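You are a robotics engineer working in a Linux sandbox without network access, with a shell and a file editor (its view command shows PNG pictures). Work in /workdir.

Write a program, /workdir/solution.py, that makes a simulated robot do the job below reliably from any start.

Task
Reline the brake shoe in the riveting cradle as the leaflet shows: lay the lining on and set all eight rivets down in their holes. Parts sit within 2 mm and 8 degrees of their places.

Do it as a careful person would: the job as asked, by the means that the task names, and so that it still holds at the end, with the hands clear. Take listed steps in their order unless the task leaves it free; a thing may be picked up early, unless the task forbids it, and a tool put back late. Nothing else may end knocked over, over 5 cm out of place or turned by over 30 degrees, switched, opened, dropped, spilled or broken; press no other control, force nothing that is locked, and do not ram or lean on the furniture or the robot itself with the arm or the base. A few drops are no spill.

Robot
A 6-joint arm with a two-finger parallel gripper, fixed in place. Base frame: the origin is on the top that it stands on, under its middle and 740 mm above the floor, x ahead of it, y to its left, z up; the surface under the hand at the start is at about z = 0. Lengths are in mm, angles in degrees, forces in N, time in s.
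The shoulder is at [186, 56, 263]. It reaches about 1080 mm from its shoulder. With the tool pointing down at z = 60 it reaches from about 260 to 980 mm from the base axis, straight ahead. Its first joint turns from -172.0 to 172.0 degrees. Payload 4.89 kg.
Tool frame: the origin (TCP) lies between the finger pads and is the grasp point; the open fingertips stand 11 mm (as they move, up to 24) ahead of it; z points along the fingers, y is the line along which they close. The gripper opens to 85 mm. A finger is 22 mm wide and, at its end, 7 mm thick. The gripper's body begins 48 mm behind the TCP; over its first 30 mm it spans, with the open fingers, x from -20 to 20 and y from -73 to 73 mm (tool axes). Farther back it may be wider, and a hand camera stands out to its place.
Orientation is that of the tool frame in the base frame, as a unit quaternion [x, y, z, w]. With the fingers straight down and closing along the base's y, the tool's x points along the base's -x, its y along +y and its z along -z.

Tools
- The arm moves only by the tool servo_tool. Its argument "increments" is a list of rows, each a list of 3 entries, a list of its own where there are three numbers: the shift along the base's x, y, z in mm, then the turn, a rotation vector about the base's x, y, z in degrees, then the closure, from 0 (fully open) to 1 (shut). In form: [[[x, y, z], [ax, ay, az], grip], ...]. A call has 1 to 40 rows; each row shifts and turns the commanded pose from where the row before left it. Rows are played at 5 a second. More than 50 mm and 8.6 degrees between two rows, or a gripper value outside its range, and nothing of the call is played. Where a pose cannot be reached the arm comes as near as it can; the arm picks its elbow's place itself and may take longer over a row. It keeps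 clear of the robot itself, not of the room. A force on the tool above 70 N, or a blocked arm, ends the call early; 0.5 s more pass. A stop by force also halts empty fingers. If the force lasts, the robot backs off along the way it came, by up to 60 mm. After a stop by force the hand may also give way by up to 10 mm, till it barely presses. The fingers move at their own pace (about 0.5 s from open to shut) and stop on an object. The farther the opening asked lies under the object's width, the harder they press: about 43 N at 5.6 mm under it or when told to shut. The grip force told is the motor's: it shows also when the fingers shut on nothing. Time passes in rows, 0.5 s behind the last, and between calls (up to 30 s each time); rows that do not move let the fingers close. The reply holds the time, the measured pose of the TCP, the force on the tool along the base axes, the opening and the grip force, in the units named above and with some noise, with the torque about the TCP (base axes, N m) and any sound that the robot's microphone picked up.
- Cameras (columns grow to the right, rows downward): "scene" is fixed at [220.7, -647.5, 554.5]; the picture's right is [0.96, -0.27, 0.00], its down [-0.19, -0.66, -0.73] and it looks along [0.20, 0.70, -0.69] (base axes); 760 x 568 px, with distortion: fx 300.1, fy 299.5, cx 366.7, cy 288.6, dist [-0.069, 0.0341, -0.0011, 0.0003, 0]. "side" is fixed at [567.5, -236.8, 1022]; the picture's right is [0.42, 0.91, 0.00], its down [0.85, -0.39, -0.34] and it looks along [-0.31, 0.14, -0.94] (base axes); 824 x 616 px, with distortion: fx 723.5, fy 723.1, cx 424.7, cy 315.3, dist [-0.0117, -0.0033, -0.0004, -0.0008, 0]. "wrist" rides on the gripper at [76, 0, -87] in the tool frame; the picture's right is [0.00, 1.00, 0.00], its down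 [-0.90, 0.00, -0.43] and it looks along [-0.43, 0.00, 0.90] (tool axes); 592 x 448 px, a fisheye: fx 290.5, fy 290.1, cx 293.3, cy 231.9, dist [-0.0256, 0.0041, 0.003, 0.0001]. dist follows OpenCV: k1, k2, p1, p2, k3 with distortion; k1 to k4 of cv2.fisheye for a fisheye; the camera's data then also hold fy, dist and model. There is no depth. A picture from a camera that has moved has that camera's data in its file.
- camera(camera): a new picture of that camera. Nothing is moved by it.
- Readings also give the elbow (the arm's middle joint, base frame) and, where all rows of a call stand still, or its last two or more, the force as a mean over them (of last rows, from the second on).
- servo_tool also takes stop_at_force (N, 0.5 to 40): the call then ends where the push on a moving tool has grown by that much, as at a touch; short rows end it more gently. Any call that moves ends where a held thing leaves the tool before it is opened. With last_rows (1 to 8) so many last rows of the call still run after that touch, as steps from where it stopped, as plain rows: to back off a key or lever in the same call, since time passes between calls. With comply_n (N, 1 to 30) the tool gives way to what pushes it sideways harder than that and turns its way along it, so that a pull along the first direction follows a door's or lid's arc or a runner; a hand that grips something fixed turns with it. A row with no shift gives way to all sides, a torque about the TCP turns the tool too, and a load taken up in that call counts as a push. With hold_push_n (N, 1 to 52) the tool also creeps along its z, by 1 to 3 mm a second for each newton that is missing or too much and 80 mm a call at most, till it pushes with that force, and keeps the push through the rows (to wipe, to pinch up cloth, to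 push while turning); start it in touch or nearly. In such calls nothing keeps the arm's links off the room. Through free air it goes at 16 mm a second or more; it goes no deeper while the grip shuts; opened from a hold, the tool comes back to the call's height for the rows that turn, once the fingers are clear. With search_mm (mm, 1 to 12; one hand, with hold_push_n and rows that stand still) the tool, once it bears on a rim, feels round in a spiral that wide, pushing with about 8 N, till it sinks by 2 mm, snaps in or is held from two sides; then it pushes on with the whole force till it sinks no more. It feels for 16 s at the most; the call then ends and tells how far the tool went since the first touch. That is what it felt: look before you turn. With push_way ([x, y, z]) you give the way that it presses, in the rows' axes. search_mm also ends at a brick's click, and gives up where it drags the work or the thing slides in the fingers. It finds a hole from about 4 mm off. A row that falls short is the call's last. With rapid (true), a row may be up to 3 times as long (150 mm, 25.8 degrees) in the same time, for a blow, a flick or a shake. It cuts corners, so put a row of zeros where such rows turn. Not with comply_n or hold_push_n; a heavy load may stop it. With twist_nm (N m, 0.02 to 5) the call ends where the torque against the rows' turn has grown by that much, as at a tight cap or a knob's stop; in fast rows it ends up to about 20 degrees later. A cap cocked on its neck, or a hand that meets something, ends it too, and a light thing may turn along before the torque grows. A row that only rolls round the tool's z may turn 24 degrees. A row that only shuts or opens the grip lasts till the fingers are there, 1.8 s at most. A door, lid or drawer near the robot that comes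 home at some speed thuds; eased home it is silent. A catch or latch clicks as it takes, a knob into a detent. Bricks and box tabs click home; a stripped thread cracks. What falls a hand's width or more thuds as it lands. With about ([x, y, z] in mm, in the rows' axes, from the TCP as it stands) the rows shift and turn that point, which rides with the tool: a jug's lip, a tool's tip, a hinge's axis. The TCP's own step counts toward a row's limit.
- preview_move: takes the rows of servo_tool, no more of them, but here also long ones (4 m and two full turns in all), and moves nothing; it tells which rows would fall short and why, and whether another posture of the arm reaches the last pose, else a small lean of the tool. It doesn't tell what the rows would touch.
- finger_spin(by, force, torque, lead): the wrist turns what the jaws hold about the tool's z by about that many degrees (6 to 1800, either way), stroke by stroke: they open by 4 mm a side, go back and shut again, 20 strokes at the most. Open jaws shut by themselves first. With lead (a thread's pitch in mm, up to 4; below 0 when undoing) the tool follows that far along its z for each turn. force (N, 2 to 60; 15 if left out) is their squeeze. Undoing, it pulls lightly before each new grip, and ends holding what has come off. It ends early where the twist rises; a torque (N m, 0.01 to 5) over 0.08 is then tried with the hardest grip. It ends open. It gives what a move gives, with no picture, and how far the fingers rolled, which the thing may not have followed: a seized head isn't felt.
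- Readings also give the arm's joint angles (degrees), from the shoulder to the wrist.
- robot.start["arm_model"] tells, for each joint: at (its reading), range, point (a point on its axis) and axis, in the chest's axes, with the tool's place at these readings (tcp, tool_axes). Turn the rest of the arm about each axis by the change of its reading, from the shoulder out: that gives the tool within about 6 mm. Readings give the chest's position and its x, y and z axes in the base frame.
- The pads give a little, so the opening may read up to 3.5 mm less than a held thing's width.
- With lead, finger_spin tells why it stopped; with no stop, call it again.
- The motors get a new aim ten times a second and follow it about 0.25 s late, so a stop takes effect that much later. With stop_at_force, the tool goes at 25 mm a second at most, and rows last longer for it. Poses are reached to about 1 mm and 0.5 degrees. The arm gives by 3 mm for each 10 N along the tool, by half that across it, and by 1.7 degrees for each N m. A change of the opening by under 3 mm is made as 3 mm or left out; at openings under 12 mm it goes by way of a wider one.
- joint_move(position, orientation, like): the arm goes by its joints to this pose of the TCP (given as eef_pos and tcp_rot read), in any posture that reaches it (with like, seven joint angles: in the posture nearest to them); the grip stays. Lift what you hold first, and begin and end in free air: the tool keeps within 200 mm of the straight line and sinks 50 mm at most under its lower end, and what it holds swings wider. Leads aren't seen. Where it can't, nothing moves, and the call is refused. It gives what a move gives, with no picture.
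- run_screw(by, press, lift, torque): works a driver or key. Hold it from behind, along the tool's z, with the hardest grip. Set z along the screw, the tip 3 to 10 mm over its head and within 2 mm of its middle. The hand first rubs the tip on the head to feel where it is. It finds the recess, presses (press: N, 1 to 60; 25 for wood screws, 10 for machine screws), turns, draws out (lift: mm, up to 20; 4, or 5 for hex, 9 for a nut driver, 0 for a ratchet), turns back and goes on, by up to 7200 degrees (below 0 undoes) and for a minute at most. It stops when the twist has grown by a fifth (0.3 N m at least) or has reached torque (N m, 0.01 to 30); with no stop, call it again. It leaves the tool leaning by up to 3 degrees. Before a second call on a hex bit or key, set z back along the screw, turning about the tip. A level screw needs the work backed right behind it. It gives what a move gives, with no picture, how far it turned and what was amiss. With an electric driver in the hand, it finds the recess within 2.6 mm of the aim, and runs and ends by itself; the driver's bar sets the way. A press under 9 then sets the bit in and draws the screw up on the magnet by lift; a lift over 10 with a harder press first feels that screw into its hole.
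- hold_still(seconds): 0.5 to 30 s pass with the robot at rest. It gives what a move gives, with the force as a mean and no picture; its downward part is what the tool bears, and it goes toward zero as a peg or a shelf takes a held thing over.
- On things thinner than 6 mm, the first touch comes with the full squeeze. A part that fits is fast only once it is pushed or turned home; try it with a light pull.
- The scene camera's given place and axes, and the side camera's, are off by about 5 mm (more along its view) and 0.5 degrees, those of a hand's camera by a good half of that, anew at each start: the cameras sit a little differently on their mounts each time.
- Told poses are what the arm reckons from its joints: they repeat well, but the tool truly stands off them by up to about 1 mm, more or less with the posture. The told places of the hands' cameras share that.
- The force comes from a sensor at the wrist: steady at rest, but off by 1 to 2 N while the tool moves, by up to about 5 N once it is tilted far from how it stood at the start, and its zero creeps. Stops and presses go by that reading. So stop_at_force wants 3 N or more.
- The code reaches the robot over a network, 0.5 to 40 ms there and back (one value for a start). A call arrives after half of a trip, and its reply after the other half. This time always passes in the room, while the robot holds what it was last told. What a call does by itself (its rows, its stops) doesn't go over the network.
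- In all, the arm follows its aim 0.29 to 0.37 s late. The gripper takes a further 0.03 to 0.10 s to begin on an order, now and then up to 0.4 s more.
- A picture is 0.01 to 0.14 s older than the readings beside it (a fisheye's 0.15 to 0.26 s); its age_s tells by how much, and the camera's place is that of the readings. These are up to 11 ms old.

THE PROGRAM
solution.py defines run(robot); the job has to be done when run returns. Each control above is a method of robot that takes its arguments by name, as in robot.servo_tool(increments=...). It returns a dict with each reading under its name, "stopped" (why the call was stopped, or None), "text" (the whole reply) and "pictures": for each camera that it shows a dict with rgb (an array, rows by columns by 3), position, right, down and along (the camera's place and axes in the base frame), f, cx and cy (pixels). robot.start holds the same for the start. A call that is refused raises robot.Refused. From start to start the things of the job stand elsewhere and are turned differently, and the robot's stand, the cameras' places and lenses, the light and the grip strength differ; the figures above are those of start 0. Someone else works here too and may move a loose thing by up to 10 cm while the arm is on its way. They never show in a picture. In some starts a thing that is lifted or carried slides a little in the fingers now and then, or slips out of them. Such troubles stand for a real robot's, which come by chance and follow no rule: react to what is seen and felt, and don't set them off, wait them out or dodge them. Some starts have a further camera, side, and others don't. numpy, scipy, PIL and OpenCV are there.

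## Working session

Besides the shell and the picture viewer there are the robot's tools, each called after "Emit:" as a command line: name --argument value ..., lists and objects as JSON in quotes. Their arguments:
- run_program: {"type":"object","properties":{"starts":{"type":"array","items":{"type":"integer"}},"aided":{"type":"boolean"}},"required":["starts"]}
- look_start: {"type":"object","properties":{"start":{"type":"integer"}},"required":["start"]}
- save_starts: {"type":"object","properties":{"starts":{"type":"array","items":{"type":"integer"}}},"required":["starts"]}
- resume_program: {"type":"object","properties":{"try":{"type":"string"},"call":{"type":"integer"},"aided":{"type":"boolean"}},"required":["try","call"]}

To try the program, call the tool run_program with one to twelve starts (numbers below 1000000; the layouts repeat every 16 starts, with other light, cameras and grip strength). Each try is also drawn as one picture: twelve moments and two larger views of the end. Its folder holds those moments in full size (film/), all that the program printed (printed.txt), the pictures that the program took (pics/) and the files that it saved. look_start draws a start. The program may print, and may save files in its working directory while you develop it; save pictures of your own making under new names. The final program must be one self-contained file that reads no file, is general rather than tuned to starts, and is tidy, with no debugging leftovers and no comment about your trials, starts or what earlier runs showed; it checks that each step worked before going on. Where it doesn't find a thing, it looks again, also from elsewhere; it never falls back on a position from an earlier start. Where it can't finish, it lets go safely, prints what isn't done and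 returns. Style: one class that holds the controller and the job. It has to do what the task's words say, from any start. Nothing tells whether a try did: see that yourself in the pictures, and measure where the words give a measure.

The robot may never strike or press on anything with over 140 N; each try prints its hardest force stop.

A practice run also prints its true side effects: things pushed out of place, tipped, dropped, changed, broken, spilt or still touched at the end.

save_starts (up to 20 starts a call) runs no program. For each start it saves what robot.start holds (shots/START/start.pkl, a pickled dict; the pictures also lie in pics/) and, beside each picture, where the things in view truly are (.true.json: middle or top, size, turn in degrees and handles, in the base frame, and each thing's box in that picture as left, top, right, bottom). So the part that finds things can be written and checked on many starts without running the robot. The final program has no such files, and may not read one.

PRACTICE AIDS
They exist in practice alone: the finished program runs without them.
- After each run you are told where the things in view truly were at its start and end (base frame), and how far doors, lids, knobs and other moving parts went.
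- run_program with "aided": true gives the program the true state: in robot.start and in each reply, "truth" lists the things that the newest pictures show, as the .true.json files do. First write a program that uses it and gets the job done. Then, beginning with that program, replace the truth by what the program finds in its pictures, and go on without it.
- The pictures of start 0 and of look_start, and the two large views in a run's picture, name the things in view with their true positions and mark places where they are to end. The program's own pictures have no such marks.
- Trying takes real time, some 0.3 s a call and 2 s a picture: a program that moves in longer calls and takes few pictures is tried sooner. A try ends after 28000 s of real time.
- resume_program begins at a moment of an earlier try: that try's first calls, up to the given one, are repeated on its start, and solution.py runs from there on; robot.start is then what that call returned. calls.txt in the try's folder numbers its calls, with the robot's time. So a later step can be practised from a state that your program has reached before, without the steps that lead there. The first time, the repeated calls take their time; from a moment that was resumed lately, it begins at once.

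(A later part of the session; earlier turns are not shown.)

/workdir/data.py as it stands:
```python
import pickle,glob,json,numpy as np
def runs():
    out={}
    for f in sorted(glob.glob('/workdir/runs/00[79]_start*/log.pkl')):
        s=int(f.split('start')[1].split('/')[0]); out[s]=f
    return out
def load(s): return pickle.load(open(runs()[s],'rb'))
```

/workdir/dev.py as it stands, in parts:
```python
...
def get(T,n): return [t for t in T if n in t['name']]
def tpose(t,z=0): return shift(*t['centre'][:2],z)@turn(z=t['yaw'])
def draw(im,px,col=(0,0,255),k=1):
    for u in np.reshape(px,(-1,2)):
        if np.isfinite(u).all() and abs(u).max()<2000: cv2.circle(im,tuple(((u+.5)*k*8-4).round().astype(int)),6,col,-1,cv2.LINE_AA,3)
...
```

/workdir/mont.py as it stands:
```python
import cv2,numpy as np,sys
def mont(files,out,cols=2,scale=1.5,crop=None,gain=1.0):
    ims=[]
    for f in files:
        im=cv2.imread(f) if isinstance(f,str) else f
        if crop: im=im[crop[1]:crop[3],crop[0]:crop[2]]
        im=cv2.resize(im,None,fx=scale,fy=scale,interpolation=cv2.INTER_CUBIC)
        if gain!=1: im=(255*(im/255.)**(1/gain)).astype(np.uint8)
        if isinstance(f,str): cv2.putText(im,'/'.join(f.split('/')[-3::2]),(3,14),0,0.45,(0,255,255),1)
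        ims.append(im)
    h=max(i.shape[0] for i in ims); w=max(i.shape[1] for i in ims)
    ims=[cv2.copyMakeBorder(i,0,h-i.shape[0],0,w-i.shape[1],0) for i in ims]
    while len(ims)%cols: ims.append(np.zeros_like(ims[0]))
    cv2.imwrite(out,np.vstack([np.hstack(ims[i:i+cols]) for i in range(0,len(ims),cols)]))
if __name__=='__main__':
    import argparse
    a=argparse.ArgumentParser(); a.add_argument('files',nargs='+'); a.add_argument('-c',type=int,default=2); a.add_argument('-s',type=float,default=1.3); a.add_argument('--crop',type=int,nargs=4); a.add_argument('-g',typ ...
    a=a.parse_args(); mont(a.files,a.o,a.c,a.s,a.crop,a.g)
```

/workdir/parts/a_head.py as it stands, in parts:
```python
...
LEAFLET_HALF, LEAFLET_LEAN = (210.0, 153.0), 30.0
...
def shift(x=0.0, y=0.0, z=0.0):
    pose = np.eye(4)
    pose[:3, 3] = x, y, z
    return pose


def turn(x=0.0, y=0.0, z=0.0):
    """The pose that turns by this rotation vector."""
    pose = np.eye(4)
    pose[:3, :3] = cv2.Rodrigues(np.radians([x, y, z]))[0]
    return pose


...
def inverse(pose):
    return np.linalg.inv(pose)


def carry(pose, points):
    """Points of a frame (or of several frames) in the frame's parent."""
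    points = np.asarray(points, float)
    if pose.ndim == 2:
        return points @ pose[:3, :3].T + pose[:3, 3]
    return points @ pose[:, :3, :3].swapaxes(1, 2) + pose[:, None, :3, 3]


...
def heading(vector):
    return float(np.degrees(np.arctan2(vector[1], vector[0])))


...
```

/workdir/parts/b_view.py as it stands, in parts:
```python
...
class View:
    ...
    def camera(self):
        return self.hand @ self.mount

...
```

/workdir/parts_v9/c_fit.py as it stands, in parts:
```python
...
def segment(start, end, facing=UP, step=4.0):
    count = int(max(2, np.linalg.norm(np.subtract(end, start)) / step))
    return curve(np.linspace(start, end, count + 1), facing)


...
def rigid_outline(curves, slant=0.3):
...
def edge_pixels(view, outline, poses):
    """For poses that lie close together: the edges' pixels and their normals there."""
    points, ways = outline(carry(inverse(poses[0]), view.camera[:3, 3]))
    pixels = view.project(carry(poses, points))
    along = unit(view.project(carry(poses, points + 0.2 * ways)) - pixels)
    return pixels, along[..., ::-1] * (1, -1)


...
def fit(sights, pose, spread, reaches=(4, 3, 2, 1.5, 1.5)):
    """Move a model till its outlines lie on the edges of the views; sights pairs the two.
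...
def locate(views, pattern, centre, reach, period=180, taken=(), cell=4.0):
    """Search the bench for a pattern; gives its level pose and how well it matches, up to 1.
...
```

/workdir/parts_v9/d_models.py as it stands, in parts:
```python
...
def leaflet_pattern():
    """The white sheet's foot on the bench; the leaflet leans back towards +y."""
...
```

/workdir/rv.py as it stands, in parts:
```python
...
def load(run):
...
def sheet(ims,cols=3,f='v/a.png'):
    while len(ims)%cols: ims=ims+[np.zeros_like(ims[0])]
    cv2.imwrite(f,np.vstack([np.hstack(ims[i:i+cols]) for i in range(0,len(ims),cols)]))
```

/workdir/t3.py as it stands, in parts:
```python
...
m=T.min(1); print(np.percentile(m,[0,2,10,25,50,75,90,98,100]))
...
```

```bash
cd /workdir && cat parts/o_job.py; cat t25.py; cat rv.py; cat mkres.py
```

```text
    # ------------------------------------------------------------ handling

    def take(self, grasp, part, widths, run_up, way):
        """Go down round a part, shut the fingers on it and lift it this way."""
        self.line(grasp @ shift(z=-run_up), rest=3)
        unloaded = self.load()
        self.line(self.lag() @ grasp, 4, stop_at_force=8)
        if np.linalg.norm(difference(self.pose(), grasp)[0]) > 3:
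            raise Trouble("the fingers met something on the way to a part")
        opening, width = self.opening, self.grip(0.0)
        if not widths[0] < width < widths[1]:
            self.grip(opening)
            raise Trouble("the part is not between the fingers")
        self.held = Held(inverse(grasp) @ part, width)
        gripping = self.aim
        self.line(shift(*way * 35) @ gripping, 8, rest=3)
        note("load", self.load() - unloaded)
        if self.held.is_rivet() and self.load() - unloaded > 2.2:
            self.upset = True
            self.line(gripping, 4, stop_at_force=12)
            self.let_go(opening, -grasp[:3, 2])
            raise Trouble("the fingers have caught more than the part")

    def present(self, plan):
        """Bring the held part before a place; the plan gives the ways there and their costs.

        Gives the hand's goal and, if a rivet was made out in the fingers, the view of it.
        """
        for _ in range(3):
            ways, costs = plan()
            goal = ways[self.travel(ways, costs)][1]
            if not self.held.is_rivet():
                break
            view = self.look()
            seen, match = held_rivet(view, self.held.pose)
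            move, spin = difference(self.held.pose, seen)
            note("held", match, move, spin, "cost", self.cost, "lean", lean_of(goal), self.joints())
            note_truth(view, self.held.pose, seen)
            if match < 0.25:
                break
            better, self.held.pose = goal @ self.held.pose @ inverse(seen), seen
            if (np.linalg.norm(move) < 1.5 and np.linalg.norm(spin) < 6
                    and self.room(better[None], hand_spheres(RELEASE_OPENING))[0] > -3):
                return better, view
        return goal, None

    def resting_ways(self):
        """Ways to put the held part where the lining lay at first, a rivet as upright as may be.

        Where the fingers stand out beyond the part, it is let go just above the board.
        """
        places = [(self.depot @ turn(z=yaw), 0) for yaw in (0, 180)]
        if self.held.is_rivet():
            rests = ((RIVET_LENGTH, 0, 0), (LYING_HEIGHT + 1, LYING_TILT, 25), (8.5, 120, 40),
                     (1, 180, 60))
            places = [
                (self.depot @ shift(along, 0, height - LINING_RISE) @ turn(z=yaw) @ turn(y=tilt)
                 @ turn(z=spin), cost) for along in (0, 45, -45) for height, tilt, cost in rests
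                for yaw in range(0, 360 if tilt % 180 else 1, 30) for spin in range(0, 360, 20)]
        goals, costs = map(np.array, zip(*[
            (shift(z=lift) @ place @ inverse(self.held.pose), cost + 9 * lift)
            for place, cost in places for lift in (0, 5, 12)]))
        free = lean_of(goals) < 65
        free[free] = self.room(goals[free], hand_spheres(self.held.width + 12)) > 0
        return np.stack([shift(z=40) @ goals, goals], 1), np.where(free, costs, np.inf)

    def put_aside(self):
        """Put the held part down in the open, to be taken anew."""
        goal = self.present(self.resting_ways)[0]
        note("aside", goal[:3, 3], lean_of(goal), (goal @ self.held.pose)[2, 2])
        self.line(shift(z=12) @ goal)
        self.line(self.lag() @ shift(z=-1) @ goal, 2, stop_at_force=5)
        self.doubts.append(carry(goal, self.held.pose[:3, 3]))
        self.let_go(self.held.width + 12, -goal[:3, 2])

    # ------------------------------------------------------------ the lining

    def fit_lining(self, views, guess, spans):
        """The lining's pose near a guess, or None if the views don't show it there."""
        sights = [(view, lining_outline()) for view in views]
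        lining, support = fit(sights, best_nudge(sights, guess, spans, 2.0), (3, 3, 3, 2, 3, 3))
        note("lining", support, lining[:3, 3])
        return lining if support > 0.5 else None

    def find_lining(self, views=()):
        """Find the lining in these views or, failing that, in new ones from above."""
        for places in ((), ((270, 0), (0, -40), (-130, 30), (-270, -20)),
                       ((-400, -90), (-220, 40), (-100, -90), (20, 40), (150, -90))):
            views = self.look_down(places, 330) if places else views
            lining, support = loose_lining(views, self.cradle) if views else (None, 0.0)
            note("find", support, lining[:3, 3] if support else 0)
            if support > 0.55:
                self.lining = lining
                return
        raise Trouble("the lining is not found")

    def bed(self):
        return self.cradle @ shift(z=LINING_THICK)

    def laying_way(self, held, start):
        """The hand's poses from abreast of a place, along the cradle's axis, down on the shoe."""
        along = np.clip(carry(inverse(self.cradle), start[:3, 3])[0], -230, 230)
        stops = (along, CARRY_HEIGHT), (along / 2, CARRY_HEIGHT), (0, CARRY_HEIGHT), (0, -4)
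        return [self.bed() @ shift(x, 0, z) @ inverse(held) for x, z in stops]

    def pick_lining(self):
        """Take the lining by its crown, after a last look from above it."""
        lining, self.opening = self.lining, LINING_OPENING
        lining = lining @ turn(z=180 * (lining[:3, 0] @ self.cradle[:3, 0] < 0))
        kinds = list(product((0, 8, -8, 20, -20), (0, 6, -6), (0, 180)))
        holds = np.array([lining_hold(*kind) for kind in kinds])
        grasps = lining @ inverse(holds)
        costs = (self.effort(np.array([self.laying_way(held, lining) for held in holds]))
                 + np.abs(kinds) @ (0.1, 1, 0) + self.crowding(grasps, LINING_OPENING) / 4)
        choice = self.travel(np.stack([grasps @ shift(z=-75), grasps], 1), costs)
        note("take", kinds[choice], self.cost)
        lining, self.lining = self.fit_lining([self.look()], lining, (6, 6, 6, 0, 0, 2)), None
        if lining is None:
            raise Trouble("the lining is no longer where it was")
        self.depot = lining if self.depot is None else self.depot
        self.take(lining @ inverse(holds[choice]), lining, LINING_WIDTHS, 30, UP)

    def lay_lining(self):
        """Lower the lining between the cradle's guides till the shoe bears it."""
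        spins = turn(z=0), turn(z=180)
        ways = [self.laying_way(self.held.pose @ spin, self.aim) for spin in spins]
        choice = self.travel(ways, (0.0, 10.0))
        self.held.pose = self.held.pose @ spins[choice]
        self.line(ways[choice][-2], 35)
        view = self.look()
        lining = self.fit_lining([view], view.hand @ self.held.pose, (14, 0, 8, 0, 14, 0))
        if lining is None:
            self.put_aside()
            raise Trouble("the lining is not made out in the hand")
        note("in hand", *difference(self.held.pose, inverse(view.hand) @ lining))
        self.held.pose = inverse(view.hand) @ lining
        goal = self.bed() @ inverse(self.held.pose)
        self.line(shift(z=20) @ goal, 6)
        self.line(self.lag() @ shift(z=-1.5) @ goal, 2.5, stop_at_force=6)
        for searches_left in (2, 1, 0):
            note("push", 2 - searches_left, "left", self.pose()[2, 3] - goal[2, 3])
            if self.pose()[2, 3] - goal[2, 3] < 2:
                return self.let_go(LINING_OPENING, UP)
            if searches_left:
                self.feel_round()
        self.line(shift(z=25) @ self.aim, 8)
        raise Trouble("the lining does not go down between its guides")

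    def look_over_cradle(self):
        self.opening = FULL_OPENING
        return [self.look_at(self.cradle[:3, 3], [carry(self.cradle, (along, 40, 190))])
                for along in (-50, 50)]

    def check_lining(self):
        """Make sure that the lining lies on the shoe, between the guides."""
        seen = [self.fit_lining([view], self.bed(), (6, 6, 8, 0, 0, 2))
                for view in self.look_over_cradle()]
        offsets = [np.r_[difference(np.eye(4), inverse(self.bed()) @ lining)]
                   for lining in seen if lining is not None]
        note("lining off", *offsets)
        if not offsets or (np.abs(np.mean(offsets, 0)) > LINING_PLAY).any():
            raise Trouble("the lining does not lie on the shoe")
        self.lining, self.lining_laid = self.bed() @ nudge(np.mean(offsets, 0)), True

    def place_lining(self):
        if not self.held:
            self.doubts = []
            if self.lining is None:
                self.find_lining()
            self.pick_lining()
        self.lay_lining()
        self.check_lining()

    # ------------------------------------------------------------ the rivets

    def hole(self, index):
        return self.lining @ on_arch(LINING_RADIUS, *HOLES[index])

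    def lining_in(self, view):
        """Where a view shows the laid lining, which has some play; its cradle stands loose."""
        sights = [(view, lining_outline())]
        lining, support = fit(sights, self.lining, (1, 1, 1, 0.2, 0.2, 0.2))
        if support < 0.65:
            guess = best_nudge(sights, self.lining, (9, 9, 0, 0, 0, 4.5), 1.5)
            pushed = fit(sights, guess, (1, 1, 1, 0.2, 0.2, 1))
            lining, support = pushed if pushed[1] > support + 0.1 else (lining, support)
        return lining if support > 0.4 else self.lining

    def hole_state(self, index, views):
        """What most of the views that can tell show in a hole; None if none can."""
        place = on_arch(LINING_RADIUS, *HOLES[index])
        shown = [hole_shows(view, self.lining_in(view) @ place) for view in views]
        states = ("seated", "other") if self.seated[index] else ("other", "seated")
        return max((*states, "empty"), key=shown.count) if any(shown) else None

    def setting_ways(self, index, held=None):
        """For each turn about a hole: the hand's poses before and in it, and what depth costs."""
        hole, held = self.hole(index), self.held.pose if held is None else held
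        depths = np.arange(SET_DEPTH + 2, 12.4, -0.25)
        goals = np.array([[hole @ turn(z=spin) @ shift(z=RIVET_LENGTH - depth) @ inverse(held)
                           for depth in depths] for spin in range(0, 360, 15)])
        free = self.room(goals, hand_spheres(RELEASE_OPENING)) > 0.3
        deepest = free.argmax(1)
        goals = goals[np.arange(len(goals)), deepest]
        ways = np.stack([shift(*hole[:3, 2] * (SET_DEPTH + 12)) @ goals, goals], 1)
        short = np.maximum(SET_DEPTH - depths[deepest], 0)
        return ways, np.where(free.any(1), 5 * short + short ** 2, np.inf)

    def crowding(self, grasps, opening, slack=0.0):
        """What it costs that the open hand comes close to things on its way to these grasps.

        At the way's end, where it stops at a touch, it may be thought to graze them by the slack.
        """
        passing = np.stack([grasps @ shift(z=-back) for back in (0, 14, 30)], 1)
        room = self.room(passing, hand_spheres(opening))
        free, least = (room + (slack, 0, 0) > 0.5).all(1), room.min(1)
        costs = np.maximum(7 - least, 0) ** 2 / 3 + 8 * np.maximum(0.5 - least, 0)
        return np.where(free, costs, np.inf)

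    def drawbacks(self, grasps, rivet):
        """What it costs that the pads may catch something else, or the camera miss the rivet."""
        gap = np.array([(x, y, fingertip(16) - 2, 0) for x in (-12.5, 0, 12.5) for y in (-4, 4)])
        eyes = (grasps @ shift(z=-LOOK_BACK) @ self.mount)[:, :3, 3]
        return (10 * np.maximum(-self.room(grasps, gap), 0)
                + 12 * hidden(rivet[:3, 3], eyes, self.screens()))

    def head_grips(self, rivet, index):
        """Grasps of a rivet's head, their openings, and their costs with its setting counted in."""
        tilt = np.degrees(np.arccos(np.clip(rivet[2, 2], -1, 1)))
        level = shift(*rivet[:3, 3]) @ turn(z=heading(rivet[:3, 2])) @ turn(y=tilt)
        grasps, costs = [], []
        for held in rivet_holds(tilt):
            turned = np.array([level @ turn(z=spin) @ inverse(held) for spin in range(0, 360, 10)])
            picking = np.where(lean_of(turned) < 45, self.crowding(turned, PICK_OPENING), np.inf)
            setting = np.zeros(2)
            if np.isfinite(picking).any():
                ways, depth_costs = self.setting_ways(index, held)
                setting = (self.effort(ways) + depth_costs).min(1)
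                setting = np.minimum(setting, min(setting.min() + 10, 40 + held[2, 2] * 10))
            grasps += list(turned)
            costs.append(picking + self.drawbacks(turned, rivet) + setting[:, None])
        return np.array(grasps), np.full(len(grasps), PICK_OPENING), np.hstack(costs)

    def any_grips(self, rivet):
        """The best grasps that at least serve to move a rivet, their openings and their costs."""
        grasps, openings, costs = pinches(rivet)
        tips = np.array([(x, y, fingertip(16), 0) for x in (-11, 11) for y in (-10, 10)])
        costs[self.room(grasps, tips) < -GRAZE - 2] = np.inf
        for opening in np.unique(openings):
            these = (openings == opening) & np.isfinite(costs)
            costs[these] += self.crowding(grasps[these], opening, GRAZE)
        these = np.isfinite(costs)
        grasps, openings = grasps[these], openings[these]
        costs = costs[these] + self.drawbacks(grasps, rivet)
        best = np.argsort(costs + self.effort(grasps[:, None] @ shift(z=-25)).min(0))[:400]
        return grasps[best], openings[best], costs[best]

    def choose_rivet(self, index):
        """The next rivet. One on the cradle is in the way; one that lies suits an outer hole."""
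        def trouble(rivet):
            place, upright = rivet.pose[:3, 3], rivet.pose[2, 2]
            blocking = np.linalg.norm(place - self.hole(index)[:3, 3]) < 25
            return (rivet.misses + max(0.65 - rivet.score, 0) * 5 + (upright < -0.7)
                    + (upright < 0.7) * (1.5 if index < 4 else -0.2) - 4 * (place[2] > 50)
                    - 20 * blocking + np.linalg.norm(place[:2] - self.aim[:2, 3]) / 5000)

        while not self.rivets or not (rivet := min(self.rivets, key=trouble)).sure:
            if self.rivets:
                self.search_near(rivet.pose[:3, 3])
                self.rivets = [other for other in self.rivets if other is not rivet]
            else:
                self.search_on()
        return rivet

    def last_look(self, rivet):
        """The pose of the rivet before the fingers, made finer unless the cradle hides it."""
        view = self.look()
        if hidden(rivet.pose[:3, 3], view.camera[:3, 3], view.screens):
            note("blind")
            return rivet.pose
        pose = settle_rivet([view], rivet.pose)
        match, move = rivet_match([view], pose[None], "shine")[0], difference(rivet.pose, pose)[0]
        note("match", match, move)
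        if match < (0.3 if rivet.misses > 1 else 0.5) or np.linalg.norm(move) > 4:
            raise Trouble("a rivet is not as it was seen")
        return pose

    def pick_rivet(self, rivet, index):
        """Take a rivet by its head, for this hole; where that can't be, move it into the open."""
        self.rivets.remove(rivet)
        grasps, openings, costs = self.head_grips(rivet.pose, index)
        awkward = rivet.misses > 1 or not np.isfinite(costs).any()
        if awkward:
            grasps, openings, costs = self.any_grips(rivet.pose)
        self.rivets.append(rivet)
        self.opening, rivet.misses, rivet.sure = PICK_OPENING, rivet.misses + 1, False
        if not len(grasps):
            raise Trouble("a rivet lies where the fingers cannot take it")
        choice = self.travel(np.stack([grasps @ shift(z=-LOOK_BACK), grasps], 1), costs)
        note("pick", rivet.pose[:3, 3], "cost", self.cost, "lean", lean_of(grasps[choice]),
             "hold", lean_of(inverse(grasps[choice]) @ rivet.pose), self.joints(), awkward, openings[choice])
        self.doubts.append(rivet.pose[:3, 3])
        pose = self.last_look(rivet)
        grasp, self.opening = pose @ inverse(rivet.pose) @ grasps[choice], openings[choice]
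        drawn = np.array([shift(*pose[:3, 2] * way) @ grasp for way in (20, 35)])
        lengthwise = pose[2, 2] > 0.5 and self.room(drawn, hand_spheres(16)).min() > 2
        self.take(grasp, pose, RIVET_WIDTHS, 16, pose[:3, 2] if lengthwise else -grasp[:3, 2])
        self.doubts.pop()
        self.rivets.remove(rivet)
        if awkward or abs(self.held.width - 2 * HEAD_RADIUS) > 2:
            self.held.tries = 0

    def set_rivet(self, index):
        """Put the held rivet's shank into a hole as far as the fingers allow; let it drop home."""
        self.held.tries -= 1
        goal, view = self.present(partial(self.setting_ways, index))
        if view is None:
            raise Trouble("the rivet is not made out in the hand")
        correction = self.lining_in(view) @ inverse(self.lining)
        hole, goal = correction @ self.hole(index), correction @ goal
        axis, side = hole[:3, 2], goal[:3, 1]
        depth = -carry(inverse(hole) @ goal @ self.held.pose, (0, 0, -RIVET_LENGTH))[2]
        note("set", index, "depth", depth, "lining", hole[:3, 3] - self.hole(index)[:3, 3])
        self.line(shift(*axis * (depth - 2)) @ goal, 6)
        lag = self.lag()
        for count, offset in enumerate(PECKS @ [np.cross(side, axis), side]):
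            aim = lag @ shift(*offset) @ goal
            if count:
                height = (self.aim[:3, 3] - aim[:3, 3]) @ axis + 3
                self.play([shift(*axis * 3) @ self.aim, shift(*axis * height) @ aim])
            self.line(aim, 2.5, stop_at_force=10)
            note("push", count, "left", (self.pose()[:3, 3] - goal[:3, 3]) @ axis)
            if (self.pose()[:3, 3] - goal[:3, 3]) @ axis < 1.8 + 0.2 * count:
                return self.let_go(RELEASE_OPENING, axis)
        self.line(shift(*axis * depth) @ self.aim, 8)
        self.doubts.append(hole[:3, 3])
        self.upset = True
        raise Trouble("a rivet does not go into its hole")

    def press_rivet(self, index):
        """Press a rivet that sticks in its hole down with shut fingertips; stir it if cocked."""
        hole, self.opening = self.hole(index), 0.0
        goals = np.array([hole @ shift(z=fingertip(0) + 0.5) @ turn(z=spin) @ turn(y=180)
                          for spin in range(0, 360, 15)])
        ways = np.stack([goals @ shift(z=-25), goals], 1)
        free = self.room(goals, hand_spheres(0)) > 0
        above, goal = ways[self.travel(ways, np.where(free, 0.0, np.inf))]
        for _ in range(3):
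            self.line(goal, 2.5, stop_at_force=10)
            note("press", index, "left", (self.pose()[:3, 3] - goal[:3, 3]) @ hole[:3, 2])
            if (self.pose()[:3, 3] - goal[:3, 3]) @ hole[:3, 2] < 2:
                break
            self.play([self.aim @ shift(*point) for point in (*ring(3.5, 1.2, 12), (0, 0, 1.2))])
        self.opening = RELEASE_OPENING
        self.line(above @ shift(z=-8), 8)

    def inspect_hole(self, index):
        """What a close, slanting look shows in a hole."""
        hole, eye = self.hole(index), carry(self.aim, self.mount[:3, 3])
        eyes = [carry(hole @ turn(z=spin) @ turn(y=28), (0, 0, 185)) for spin in range(0, 360, 45)]
        eyes.sort(key=lambda place: np.linalg.norm(place - eye))
        self.opening = 50.0
        return self.hole_state(index, [self.look_at(hole[:3, 3], eyes[1:])])

    def check_rivet(self, index, views):
        """Make sure that a rivet's head is down on its seat; press it down if it sticks."""
        state = self.hole_state(index, views)
        note("seat", index, state, getattr(hole_shows, "last", 0))
        self.seated[index] = False
        self.doubts.append(self.hole(index)[:3, 3])
        if state != "seated":
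            state = self.inspect_hole(index) or self.inspect_hole(index)
        if state == "other":
            self.press_rivet(index)
            state = self.hole_state(index, [self.look()])
            state = state if state == "seated" else self.inspect_hole(index)
        if state != "seated":
            self.upset = True
            raise Trouble("a rivet is not down in its hole")
        self.seated[index] = True
        self.doubts.pop()

    def place_rivet(self, index):
        if self.upset:
            self.take_stock()
        if not self.held:
            while self.doubts:
                self.search_near(self.doubts.pop())
            if self.seated[index]:
                return
            self.pick_rivet(self.choose_rivet(index), index)
        if not self.held.tries:
            self.put_aside()
            raise Trouble("a rivet had to be put down again")
        self.set_rivet(index)
        self.check_rivet(index, [self.look()])

    # ------------------------------------------------------------ the whole job

    def get_bearings(self):
        """Find the cradle, the camera's place on the hand, the other things and the lining."""
        self.line(shift(z=max(385 - self.aim[2, 3], 0)) @ self.aim, 40)
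        views = self.find_cradle()
        views += self.look_down(((270, -20), (0, -20), (-250, -20)), 400, (60, 35, 20))
        self.calibrate(views)
        self.fit_cradle(best_views(views, self.cradle[:3, 3], 3), 12)
        self.map_bench(views)
        self.opening = FULL_OPENING
        self.find_lining(views)
        self.fit_cradle(self.look_down([(0, -20)], 290), 3)

    def place_rivets(self):
        """Set the rivets that are lacking, the inner ones first, and look the whole over."""
        for index in range(len(HOLES)):
            self.persist(partial(self.place_rivet, index), 16)
        views = self.look_over_cradle()
        for index in range(len(HOLES)):
            self.check_rivet(index, views)

    def persist(self, step, tries):
        """Do a step; after trouble, draw the hand back and try again."""
        for left in range(tries - 1, -1, -1):
            try:
                return step()
            except Trouble:
                self.mishaps.append(self.attempt)
                self.draw_back()
                if not left:
                    raise

    def clear_off(self):
        """Put down whatever is held, and take the hand away from the work."""
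        with suppress(Trouble):
            if self.held:
                self.put_aside()
        with suppress(Trouble):
            if self.held:
                self.line(shift(z=-self.aim[2, 3]) @ self.aim, 5, stop_at_force=5)
                self.let_go(FULL_OPENING, UP)
        with suppress(Trouble):
            if self.room(self.aim[None], self.bulk())[0] < 60 and self.leaflet is not None:
                self.look_down([(0, -20)], 330)

    def run(self):
        try:
            self.persist(self.get_bearings, 3)
            self.persist(self.place_lining, 8)
            self.persist(self.place_rivets, 2)
        except Trouble as trouble:
            print(f"Stopped: {trouble}.")
        self.clear_off()
        if not self.lining_laid:
            print("Not done: the lining is not on the shoe.")
        if not all(self.seated):
            print(f"Not done: {self.seated.count(False)} of the eight rivets are not set.")


def run(robot):
    Reliner(robot).run()
from rv import *
import sys,re
from multiprocessing import Pool
def f(d):
    V,m=load(d)
    N=[l for l in open('runs/'+d+'/notes.txt') if ' leaflet ' in l]
    out=[]
    for l in N[1:3]:
        k=int(re.search(r'#(\d+)',l).group(1))
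        views=[V[i] for i in range(k-6,k+1) if V[i].camera[2,3]>250 and V[i].opening>80]
        c0=m['cradle']
        along=lambda v:carry(inverse(c0),v.camera[:3,3])[0]
        views=[min(views,key=lambda v:abs(along(v)-a)) for a in (250,0,-250)]
        cradle,match=locate(views,cradle_pattern(),c0[:3,3],250)
        cradle=cradle@shift(z=SHOE_CROWN); cradle=cradle@turn(z=180*(cradle[:3,0]@c0[:3,0]<0))
        laid=inverse(c0)@m['lining']
        sights=[(v,lining_outline()) for v in views]
        guess=best_nudge(sights,cradle@laid,(8,8,0,0,0,4),2.0)
        lining,support=fit(sights,guess,(2,2,0,0,0,1))
        lm=locate(views,leaflet_pattern(),c0[:3,3],350,360)[1]
        out.append('%s #%d match %.2f off %s support %.2f %s %s leaflet %.2f'%(d,k,match,difference(c0,cradle)[0].round(1),support,*[x.round(1) for x in difference(m['lining'],lining)],lm))
    return out
if __name__=='__main__':
    ds=[d.split('/')[1] for d in sorted(glob.glob('runs/038_*')+glob.glob('runs/040_*')+glob.glob('runs/028_*'))]
    with Pool(4) as p:
        for o in p.imap(f,ds): print(*o,sep='\n')
"""helpers to inspect a run's views"""
import pickle,glob,sys,numpy as np,cv2
from dev import *
def load(run):
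    d=sorted(glob.glob('/workdir/runs/%03d_*'%run if isinstance(run,int) else '/workdir/runs/'+run))
    d=d[0]
    V,mount,cradle,lining,leaflet,boards=pickle.load(open(d+'/views.pkl','rb'))
    class Lazy:
        def __len__(s): return len(V)
        def __getitem__(s,i):
            if isinstance(i,slice): return [s[k] for k in range(*i.indices(len(V)))]
            p,h,o,t,tr=V[i]; v=View(p,h,mount,o,[]); v.rgb=p['rgb']; v.t=t; v.truth=tr; return v
    return Lazy(),dict(mount=mount,cradle=cradle,lining=lining,leaflet=leaflet,boards=boards)
def crop(v,point,r=60,K=4,draws=(),label=None):
    im=big(v,K)
    for px,col in draws: draw(im,px,col,K)
    c=v.project(np.array(point,float)).round().astype(int)
    im=cv2.copyMakeBorder(im,r*K*2,r*K*2,r*K*2,r*K*2,cv2.BORDER_CONSTANT)
    c=np.clip(c,[-r,-r],[592+r,448+r])
    im=im[(c[1]+r)*K:(c[1]+3*r)*K,(c[0]+r)*K:(c[0]+3*r)*K].copy()
    if label: cv2.putText(im,str(label),(5,20),0,.6,(0,255,0),2)
    return im
def sheet(ims,cols=3,f='v/a.png'):
    while len(ims)%cols: ims=ims+[np.zeros_like(ims[0])]
    cv2.imwrite(f,np.vstack([np.hstack(ims[i:i+cols]) for i in range(0,len(ims),cols)]))
"""a build that takes up an earlier try with one rivet lacking: mkres.py RUN x y z hole depot_x depot_y depot_yaw"""
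import sys,pickle,os,numpy as np
run=sys.argv[1]; x,y,z,hole,dx,dy,dyaw=map(float,sys.argv[2:9])
V,mount,cradle,lining,leaflet,boards=pickle.load(open(f'/workdir/runs/{run}/views.pkl','rb'))
os.system('/workdir/build.sh')
A=lambda a:'np.array(%r)'%a.tolist()
open('/workdir/solution.py','a').write(f'''
def _resume(self):
    self.mount,self.cradle,self.lining,self.leaflet={A(mount)},{A(cradle)},{A(lining)},{A(leaflet)}
    self.boards=[{",".join("(%s,%r,%r)"%(A(b),h,u) for b,h,u in boards)}]
    self.depot=shift({dx},{dy},52)@turn(z={dyaw}); self.lining_laid=True
    self.seated=[i!={int(hole)} for i in range(8)]; self.doubts=[np.array([{x},{y},{z}])]
    try: self.persist(partial(self.place_rivet,{int(hole)}),10)
    except Trouble as t: print('stopped',t)
    self.clear_off(); print(self.seated)
Reliner.run=_resume
''')
```

```bash
cd /workdir && ls runs | sed 's/_start.*//' | uniq -c | tail -20; ls runs/044_start0 | head -20; cat dev.py; cat build.sh; cat > t26.py <<'E'
from rv import *
import json
for d in sorted(glob.glob('runs/04[014]_*')):
    d=d.split('/')[1]
    try: V,m=load(d)
    except Exception as e: print(d,e); continue
    tr=V[0].truth
    if d.endswith('start0'): print(tr)
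    L=m['leaflet']
    t=[x for x in (tr or []) if 'leaflet' in str(x.get('name','')).lower() or 'leaf' in str(x)]
    print(d,L[:2,3].round(1),round(heading(L[:3,0]),1),t[:1])
E
python3 t26.py 2>&1 | cut -c1-900
```

```text
     10 025
     10 026
     12 027
     12 028
      8 029
     12 030
      1 031
      1 032
      1 033
      1 034
      1 035
     12 036
     12 037
     12 038
     12 039
      8 040
      8 041
      1 042
      1 043
      4 044
calls.txt
film
film.png
notes.txt
pics
printed.txt
replies.txt
solution.py
views.pkl
import glob,pickle,sys
LENS_RADIUS=305
exec(compile(''.join(open(f).read() for f in sorted(glob.glob('/workdir/parts/[a-z]_*.py'))),'/workdir/solution.py','exec'))
note=lambda *a:None
from data import runs,load
from mont import mont
np.set_printoptions(precision=2,suppress=True,linewidth=170)
def rpose(r):
    P=shift(*r['eef_pos']); P[:3,:3]=Rotation.from_quat(r['tcp_rot']).as_matrix(); return P
_c={}
def views(s,mount=None):
    log,T=load(s)
    st=pickle.load(open('/workdir/shots/0/start.pkl','rb'))
    nom=inverse(rpose(st))@camera_pose(st['pictures']['wrist'])
    out=[]
    for n,r,p,t in log:
        v=View(p,camera_pose(p)@inverse(nom),nom if mount is None else mount,r['opening'],[]); v.tag=n; v.rgb=p['rgb']; v.reading=r; out.append(v)
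    return out,T
def get(T,n): return [t for t in T if n in t['name']]
def tpose(t,z=0): return shift(*t['centre'][:2],z)@turn(z=t['yaw'])
def draw(im,px,col=(0,0,255),k=1):
    for u in np.reshape(px,(-1,2)):
        if np.isfinite(u).all() and abs(u).max()<2000: cv2.circle(im,tuple(((u+.5)*k*8-4).round().astype(int)),6,col,-1,cv2.LINE_AA,3)
def big(v,k=1): return cv2.resize(v.rgb[...,::-1],None,fx=k,fy=k,interpolation=cv2.INTER_CUBIC)
#!/bin/bash
cd /workdir; cat parts/[a-z]_*.py debug_tail.py > solution.py; python3 -m py_compile solution.py && wc -l solution.py
040_start1 [465.2 -13. ] -93.0 [{'name': 'relining leaflet', 'centre': [569.0, -15.0, 133.0], 'size': [420.0, 193.0, 265.0], 'yaw': -93.0, 'tilt': 0, 'foot_top_z': [0.0, 265.0]}]
040_start11 [363.3 309.4] -45.0 []
040_start13 [472.6  21.1] -90.0 [{'name': 'relining leaflet', 'centre': [575.0, 20.0, 133.0], 'size': [420.0, 193.0, 265.0], 'yaw': -91.0, 'tilt': 0, 'foot_top_z': [0.0, 265.0]}]
040_start2 [505.9 -22.9] -90.0 [{'name': 'relining leaflet', 'centre': [560.0, -48.0, 133.0], 'size': [420.0, 193.0, 265.0], 'yaw': -90.0, 'tilt': 0, 'foot_top_z': [0.0, 265.0]}]
040_start4 [461.5  45.3] -87.0 [{'name': 'relining leaflet', 'centre': [562.0, 49.0, 133.0], 'size': [420.0, 193.0, 265.0], 'yaw': -88.0, 'tilt': 0, 'foot_top_z': [0.0, 265.0]}]
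040_start6 [465.1 -38.8] -93.0 [{'name': 'relining leaflet', 'centre': [570.0, -42.0, 133.0], 'size': [420.0, 193.0, 265.0], 'yaw': -93.0, 'tilt': 0, 'foot_top_z': [0.0, 265.0]}]
040_start7 [457.4   0.7] -84.0 [{'name': 'relining leaflet', 'centre': [557.0, 12.0, 133.0], 'size': [420.0, 193.0, 265.0], 'yaw': -84.0, 'tilt': 0, 'foot_top_z': [0.0, 265.0]}]
040_start9 [453.9 -34.9] -93.0 [{'name': 'relining leaflet', 'centre': [556.0, -38.0, 133.0], 'size': [420.0, 193.0, 265.0], 'yaw': -93.0, 'tilt': 0, 'foot_top_z': [0.0, 265.0]}]
041_start1 [465.4 -12.7] -93.0 [{'name': 'relining leaflet', 'centre': [569.0, -15.0, 133.0], 'size': [420.0, 193.0, 265.0], 'yaw': -93.0, 'tilt': 0, 'foot_top_z': [0.0, 265.0]}]
041_start10 [ 473.6 -103.4] -90.0 [{'name': 'relining leaflet', 'centre': [572.0, -101.0, 133.0], 'size': [420.0, 193.0, 265.0], 'yaw': -90.0, 'tilt': 0, 'foot_top_z': [0.0, 265.0]}]
041_start12 [476.9 -82.7] -90.0 [{'name': 'relining leaflet', 'centre': [582.0, -84.0, 133.0], 'size': [420.0, 193.0, 265.0], 'yaw': -90.0, 'tilt': 0, 'foot_top_z': [0.0, 265.0]}]
041_start14 [465.7  40.4] -93.0 [{'name': 'relining leaflet', 'centre': [569.0, 38.0, 133.0], 'size': [420.0, 193.0, 265.0], 'yaw': -93.0, 'tilt': 0, 'foot_top_z': [0.0, 265.0]}]
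041_start2 [461.9 -50.9] -90.0 [{'name': 'relining leaflet', 'centre': [560.0, -48.0, 133.0], 'size': [420.0, 193.0, 265.0], 'yaw': -90.0, 'tilt': 0, 'foot_top_z': [0.0, 265.0]}]
041_start3 [456.4  60.6] -90.0 [{'name': 'relining leaflet', 'centre': [552.0, 62.0, 133.0], 'size': [420.0, 193.0, 265.0], 'yaw': -89.0, 'tilt': 0, 'foot_top_z': [0.0, 265.0]}]
041_start5 [ 472.8 -106.7] -90.0 [{'name': 'relining leaflet', 'centre': [575.0, -107.0, 133.0], 'size': [420.0, 193.0, 265.0], 'yaw': -91.0, 'tilt': 0, 'foot_top_z': [0.0, 265.0]}]
041_start8 [457.7 -38.7] -93.0 [{'name': 'relining leaflet', 'centre': [563.0, -41.0, 133.0], 'size': [420.0, 193.0, 265.0], 'yaw': -93.0, 'tilt': 0, 'foot_top_z': [0.0, 265.0]}]
[{'name': 'new brake lining', 'centre': [286.0, 213.0, 32.0], 'size': [188.0, 56.0, 40.0], 'yaw': -98.0, 'tilt': 0, 'foot_top_z': [12.0, 52.0]}, {'name': 'brass rivet', 'centre': [225.0, -30.0, 10.0], 'size': [16.0, 16.0, 21.0], 'yaw': -107.0, 'tilt': 0, 'foot_top_z': [0.0, 21.0]}, {'name': 'brass rivet', 'centre': [396.0, -188.0, 10.0], 'size': [16.0, 16.0, 21.0], 'yaw': 53.0, 'tilt': 0, 'foot_top_z': [0.0, 21.0]}, {'name': 'brass rivet', 'centre': [281.0, -229.0, 22.0], 'size': [16.0, 16.0, 21.0], 'yaw': -98.0, 'tilt': 0, 'foot_top_z': [12.0, 33.0]}, {'name': 'brass rivet', 'centre': [348.0, -305.0, 22.0], 'size': [16.0, 16.0, 21.0], 'yaw': -90.0, 'tilt': 0, 'foot_top_z': [12.0, 33.0]}, {'name': 'brass rivet', 'centre': [167.0, -301.0, 10.0], 'size': [16.0, 16.0, 21.0], 'yaw': -59.0, 'tilt': 0, 'foot_top_z': [0.0, 21.0]}, {'name': 'brass rivet', 'centre': [348.0, -351.0, 22.0], 'size':
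044_start0 [471.1 -55.7] -93.0 [{'name': 'relining leaflet', 'centre': [571.0, -56.0, 133.0], 'size': [420.0, 193.0, 265.0], 'yaw': -92.0, 'tilt': 0, 'foot_top_z': [0.0, 265.0]}]
044_start4 [464.5  44. ] -90.0 [{'name': 'relining leaflet', 'centre': [562.0, 49.0, 133.0], 'size': [420.0, 193.0, 265.0], 'yaw': -88.0, 'tilt': 0, 'foot_top_z': [0.0, 265.0]}]
044_start6 [467.  -48.7] -93.0 [{'name': 'relining leaflet', 'centre': [570.0, -42.0, 133.0], 'size': [420.0, 193.0, 265.0], 'yaw': -93.0, 'tilt': 0, 'foot_top_z': [0.0, 265.0]}]
044_start7 [457.4   0.9] -84.0 [{'name': 'relining leaflet', 'centre': [557.0, 12.0, 133.0], 'size': [420.0, 193.0, 265.0], 'yaw': -84.0, 'tilt': 0, 'foot_top_z': [0.0, 265.0]}]
```

```bash
cd /workdir && cat > t26.py <<'E'
from rv import *
import re
from multiprocessing import Pool
def leaflet_outline():
    half, lean = LEAFLET_HALF[0], turn(x=-LEAFLET_LEAN)
    corners = carry(lean, [(-half, 0, 100), (-half, 0, 0), (half, 0, 0), (half, 0, 100)])
    return rigid_outline([segment(*ends, -lean[:3, 1]) for ends in pairwise(corners)], 0.1)
def f(d):
    V,m=load(d)
    tr=[t for i in range(5) for t in (V[i].truth or []) if 'leaflet' in t['name']]
    if not tr: return []
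    T=tpose(tr[0])@shift(y=-96.5)
    N=[l for l in open('runs/'+d+'/notes.txt') if ' leaflet ' in l]
    out=[]
    for j,l in enumerate(N[:2]):
        k=int(re.search(r'#(\d+)',l).group(1))
        views=[V[i] for i in range(max(0,k-6),k+1) if V[i].camera[2,3]>250 and (V[i].opening>80 or not j)]
        L,match=locate(views,leaflet_pattern(),m['cradle'][:3,3],350,360)
        sights=[(v,leaflet_outline()) for v in views]
        F,s=fit(sights,L@shift(y=3),(4,4,0,0,0,2),(8,6,4,3,2))
        e=lambda P:np.r_[(inverse(T)@P)[:2,3],heading((inverse(T)@P)[:3,0])].round(1)
        out.append('%s #%d n %d match %.2f located %s fitted %s support %.2f'%(d,k,len(views),match,e(L),e(F),s))
    return out
if __name__=='__main__':
    ds=[d.split('/')[1] for d in sorted(glob.glob('runs/04[014]_*'))]
    with Pool(4) as p:
        for o in p.imap(f,ds): print(*o,sep='\n')
E
time python3 t26.py 2>&1 | cut -c1-200
```

```text
040_start1 #3 n 4 match 1.00 located [ 3.4 -7.2 -0. ] fitted [-0.1 -1.1 -0.1] support 0.77
040_start1 #20 n 7 match 1.00 located [ 3.4 -7.2 -0. ] fitted [-0.4  0.2 -0.1] support 0.83
040_start11 #3 n 4 match 1.00 located [ 2.1 -6.9 -0. ] fitted [ 0.1 -1.1  0.3] support 0.79
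040_start11 #20 n 7 match 1.00 located [ 2.1 -6.9 -0. ] fitted [ 1.8 -0.1  0.3] support 0.79
040_start13 #3 n 4 match 1.00 located [ 0.7 -5.9  1. ] fitted [-1.1 -0.9 -0.2] support 0.75
040_start13 #15 n 7 match 1.00 located [ 0.7 -5.9  1. ] fitted [-2.2  0.8 -0.2] support 0.81
040_start2 #3 n 4 match 0.99 located [ 2.9 -1.6 -0. ] fitted [-0.8  0.8  0.5] support 0.75
040_start2 #15 n 7 match 1.00 located [-1.1 -1.6 -0. ] fitted [-0.2  1.9  0.5] support 0.75
040_start4 #3 n 4 match 1.00 located [ 0.2 -4.1  1. ] fitted [-0.9  1.2 -0.3] support 0.75
040_start4 #15 n 7 match 1.00 located [ 0.2 -4.1  1. ] fitted [ 0.2  1.8 -0.3] support 0.87
040_start6 #3 n 4 match 1.00 located [ 2.3 -8.4 -0. ] fitted [ 0.1 -1.4  0.4] support 0.81
040_start6 #15 n 7 match 1.00 located [ 2.3 -8.4 -0. ] fitted [ 1.  -0.1  0.4] support 0.83
040_start7 #3 n 4 match 1.00 located [ 0.8 -3.8 -0. ] fitted [-0.2 -0.2 -0.4] support 0.74
040_start7 #15 n 7 match 1.00 located [ 0.8 -3.8 -0. ] fitted [-0.6  1.2 -0.4] support 0.80
040_start9 #3 n 4 match 1.00 located [ 2.3 -5.6 -0. ] fitted [-0.5  1.5  0.2] support 0.60
040_start9 #15 n 7 match 1.00 located [ 2.3 -5.6 -0. ] fitted [0.3 2.2 0.1] support 0.83
041_start1 #3 n 4 match 1.00 located [ 3.1 -7.1 -0. ] fitted [-0.3 -1.2 -0.1] support 0.76
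041_start1 #15 n 7 match 1.00 located [ 3.1 -7.1 -0. ] fitted [-0.5  0.3 -0.1] support 0.80
041_start10 #3 n 4 match 1.00 located [ 2.4 -1.9 -0. ] fitted [1.1 0.8 0.5] support 0.75
041_start10 #15 n 7 match 1.00 located [ 2.4 -1.9 -0. ] fitted [0.1 2.2 0.6] support 0.81
041_start12 #3 n 4 match 1.00 located [-1.3 -8.6 -0. ] fitted [-1.  -0.8 -0.3] support 0.81
041_start12 #15 n 7 match 1.00 located [ 2.7 -8.6 -0. ] fitted [-1.7  0.6 -0.3] support 0.80
041_start14 #3 n 4 match 1.00 located [ 3.  -6.7 -0. ] fitted [-0.4  0.8 -0.1] support 0.74
041_start14 #15 n 7 match 1.00 located [ 3.  -6.7 -0. ] fitted [-1.2  1.7 -0.1] support 0.80
041_start2 #3 n 4 match 0.99 located [-1.1 -1.6 -0. ] fitted [-1.   0.8  0.5] support 0.75
041_start2 #15 n 7 match 1.00 located [-1.1 -1.6 -0. ] fitted [0.9 1.7 0.5] support 0.74
041_start3 #3 n 4 match 0.99 located [-0.3 -3.1 -1. ] fitted [-0.4 -1.5  0. ] support 0.62
041_start3 #15 n 7 match 1.00 located [-0.3 -3.1 -1. ] fitted [-1.  -0.  -0.1] support 0.78
041_start5 #3 n 4 match 1.00 located [ 1.5 -5.7  1. ] fitted [-0.7 -0.1 -0.1] support 0.83
041_start5 #20 n 7 match 1.00 located [ 1.5 -5.7  1. ] fitted [-0.4  0.5 -0.2] support 0.80
041_start8 #3 n 4 match 1.00 located [-0.8 -9.  -0. ] fitted [-1.3 -0.5  0.2] support 0.75
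041_start8 #15 n 7 match 1.00 located [ 3.2 -8.8 -0. ] fitted [-0.7  0.6  0.1] support 0.79
044_start0 #3 n 4 match 1.00 located [ 3.   0.6 -1. ] fitted [-1.3  2.7  0. ] support 0.74
044_start0 #15 n 7 match 1.00 located [-0.9 -3.5 -1. ] fitted [ 0.6  3.7 -0. ] support 0.85
044_start4 #3 n 4 match 1.00 located [ 1.6 -1.1  1. ] fitted [-1.5  1.4 -0.3] support 0.71
044_start4 #15 n 7 match 1.00 located [-2.4 -1.  -2. ] fitted [ 0.1  1.9 -0.3] support 0.86
044_start6 #3 n 4 match 1.00 located [ 4.1 -6.4 -0. ] fitted [ 0.2 -1.5  0.4] support 0.77
044_start6 #15 n 7 match 1.00 located [ 4.1 -6.4 -0. ] fitted [ 0.8 -0.1  0.4] support 0.80
044_start7 #3 n 4 match 1.00 located [ 0.6 -3.7 -0. ] fitted [-0.1  0.2 -0.5] support 0.73
044_start7 #15 n 7 match 1.00 located [ 0.6 -3.7 -0. ] fitted [-0.7  1.3 -0.4] support 0.79
real	0m19.673s
user	0m32.936s
sys	0m4.791s
```

```bash
cd /workdir && sed -e 's/0, 100)/0, 280)/g; s/(4,4,0,0,0,2)/(4,4,0,3,0,2)/; s/heading((inverse(T)@P)\[:3,0\])\]/heading((inverse(T)@P)[:3,0]),difference(T,P)[1]@T[:3,0]]/' t26.py > t27.py && python3 t27.py 2>&1 | cut -c1-200 | head -30; cat > t28.py <<'E'
from t27 import *
V,m=load('044_start0')
ims=[]
views=[V[i] for i in range(0,4)]
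L,match=locate(views,leaflet_pattern(),m['cradle'][:3,3],350,360)
F,s=fit([(v,leaflet_outline()) for v in views],L@shift(y=3),(4,4,0,0,0,2),(8,6,4,3,2))
for v in views:
    im=big(v,1)
    draw(im,edge_pixels(v,leaflet_outline(),F[None])[0][0][::3])
    ims.append(im)
sheet(ims,2)
E
python3 t28.py
```

```text
040_start1 #3 n 4 match 1.00 located [ 3.4 -7.2 -0.   0. ] fitted [ 0.6 -1.1 -0.1  0.9] support 0.82
040_start1 #20 n 7 match 1.00 located [ 3.4 -7.2 -0.   0. ] fitted [-0.1  0.2 -0.1  2. ] support 0.87
040_start11 #3 n 4 match 1.00 located [ 2.1 -6.9 -0.   0. ] fitted [ 0.3 -1.1  0.3  1. ] support 0.82
040_start11 #20 n 7 match 1.00 located [ 2.1 -6.9 -0.   0. ] fitted [ 1.  -0.1  0.3  1.8] support 0.82
040_start13 #3 n 4 match 1.00 located [ 0.7 -5.9  1.   0. ] fitted [-0.8 -0.9 -0.2  1. ] support 0.81
040_start13 #15 n 7 match 1.00 located [ 0.7 -5.9  1.   0. ] fitted [-1.1  0.8 -0.2  2.9] support 0.84
040_start2 #3 n 4 match 0.99 located [ 2.9 -1.6 -0.   0. ] fitted [-0.4  0.8  0.5  1.7] support 0.76
040_start2 #15 n 7 match 1.00 located [-1.1 -1.6 -0.   0. ] fitted [-0.3  1.9  0.5  2.7] support 0.77
040_start4 #3 n 4 match 1.00 located [ 0.2 -4.1  1.   0. ] fitted [-1.   1.2 -0.2  1.3] support 0.80
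040_start4 #15 n 7 match 1.00 located [ 0.2 -4.1  1.   0. ] fitted [-0.7  1.8 -0.2  2.4] support 0.83
040_start6 #3 n 4 match 1.00 located [ 2.3 -8.4 -0.   0. ] fitted [ 0.4 -1.4  0.4  1. ] support 0.88
040_start6 #15 n 7 match 1.00 located [ 2.3 -8.4 -0.   0. ] fitted [ 0.5 -0.1  0.4  1.8] support 0.86
040_start7 #3 n 4 match 1.00 located [ 0.8 -3.8 -0.   0. ] fitted [-0.6 -0.2 -0.4  1.4] support 0.78
040_start7 #15 n 7 match 1.00 located [ 0.8 -3.8 -0.   0. ] fitted [-0.8  1.2 -0.4  2.2] support 0.84
040_start9 #3 n 4 match 1.00 located [ 2.3 -5.6 -0.   0. ] fitted [-0.1  1.5  0.2  1.3] support 0.74
040_start9 #15 n 7 match 1.00 located [ 2.3 -5.6 -0.   0. ] fitted [-0.2  2.2  0.2  2.5] support 0.84
041_start1 #3 n 4 match 1.00 located [ 3.1 -7.1 -0.   0. ] fitted [ 0.4 -1.3 -0.1  0.9] support 0.84
041_start1 #15 n 7 match 1.00 located [ 3.1 -7.1 -0.   0. ] fitted [-0.1  0.3 -0.1  2.6] support 0.85
041_start10 #3 n 4 match 1.00 located [ 2.4 -1.9 -0.   0. ] fitted [1.3 0.8 0.5 1.2] support 0.80
041_start10 #15 n 7 match 1.00 located [ 2.4 -1.9 -0.   0. ] fitted [0.8 2.2 0.6 3.5] support 0.85
041_start12 #3 n 4 match 1.00 located [-1.3 -8.6 -0.   0. ] fitted [-1.  -0.8 -0.2  1.1] support 0.86
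041_start12 #15 n 7 match 1.00 located [ 2.7 -8.6 -0.   0. ] fitted [-1.3  0.6 -0.2  2.6] support 0.85
041_start14 #3 n 4 match 1.00 located [ 3.  -6.7 -0.   0. ] fitted [ 0.6  0.8 -0.   1.5] support 0.76
041_start14 #15 n 7 match 1.00 located [ 3.  -6.7 -0.   0. ] fitted [-0.6  1.7 -0.1  3.2] support 0.83
041_start2 #3 n 4 match 0.99 located [-1.1 -1.6 -0.   0. ] fitted [-0.4  0.8  0.5  1.7] support 0.75
041_start2 #15 n 7 match 1.00 located [-1.1 -1.6 -0.   0. ] fitted [-0.   1.6  0.5  2.8] support 0.75
041_start3 #3 n 4 match 0.99 located [-0.3 -3.1 -1.   0. ] fitted [-0.  -1.5  0.1  1. ] support 0.70
041_start3 #15 n 7 match 1.00 located [-0.3 -3.1 -1.   0. ] fitted [-0.8 -0.  -0.1  1.6] support 0.82
041_start5 #3 n 4 match 1.00 located [ 1.5 -5.7  1.   0. ] fitted [-0.9 -0.1 -0.   0.9] support 0.88
041_start5 #20 n 7 match 1.00 located [ 1.5 -5.7  1.   0. ] fitted [-0.8  0.5 -0.1  3.3] support 0.86
```

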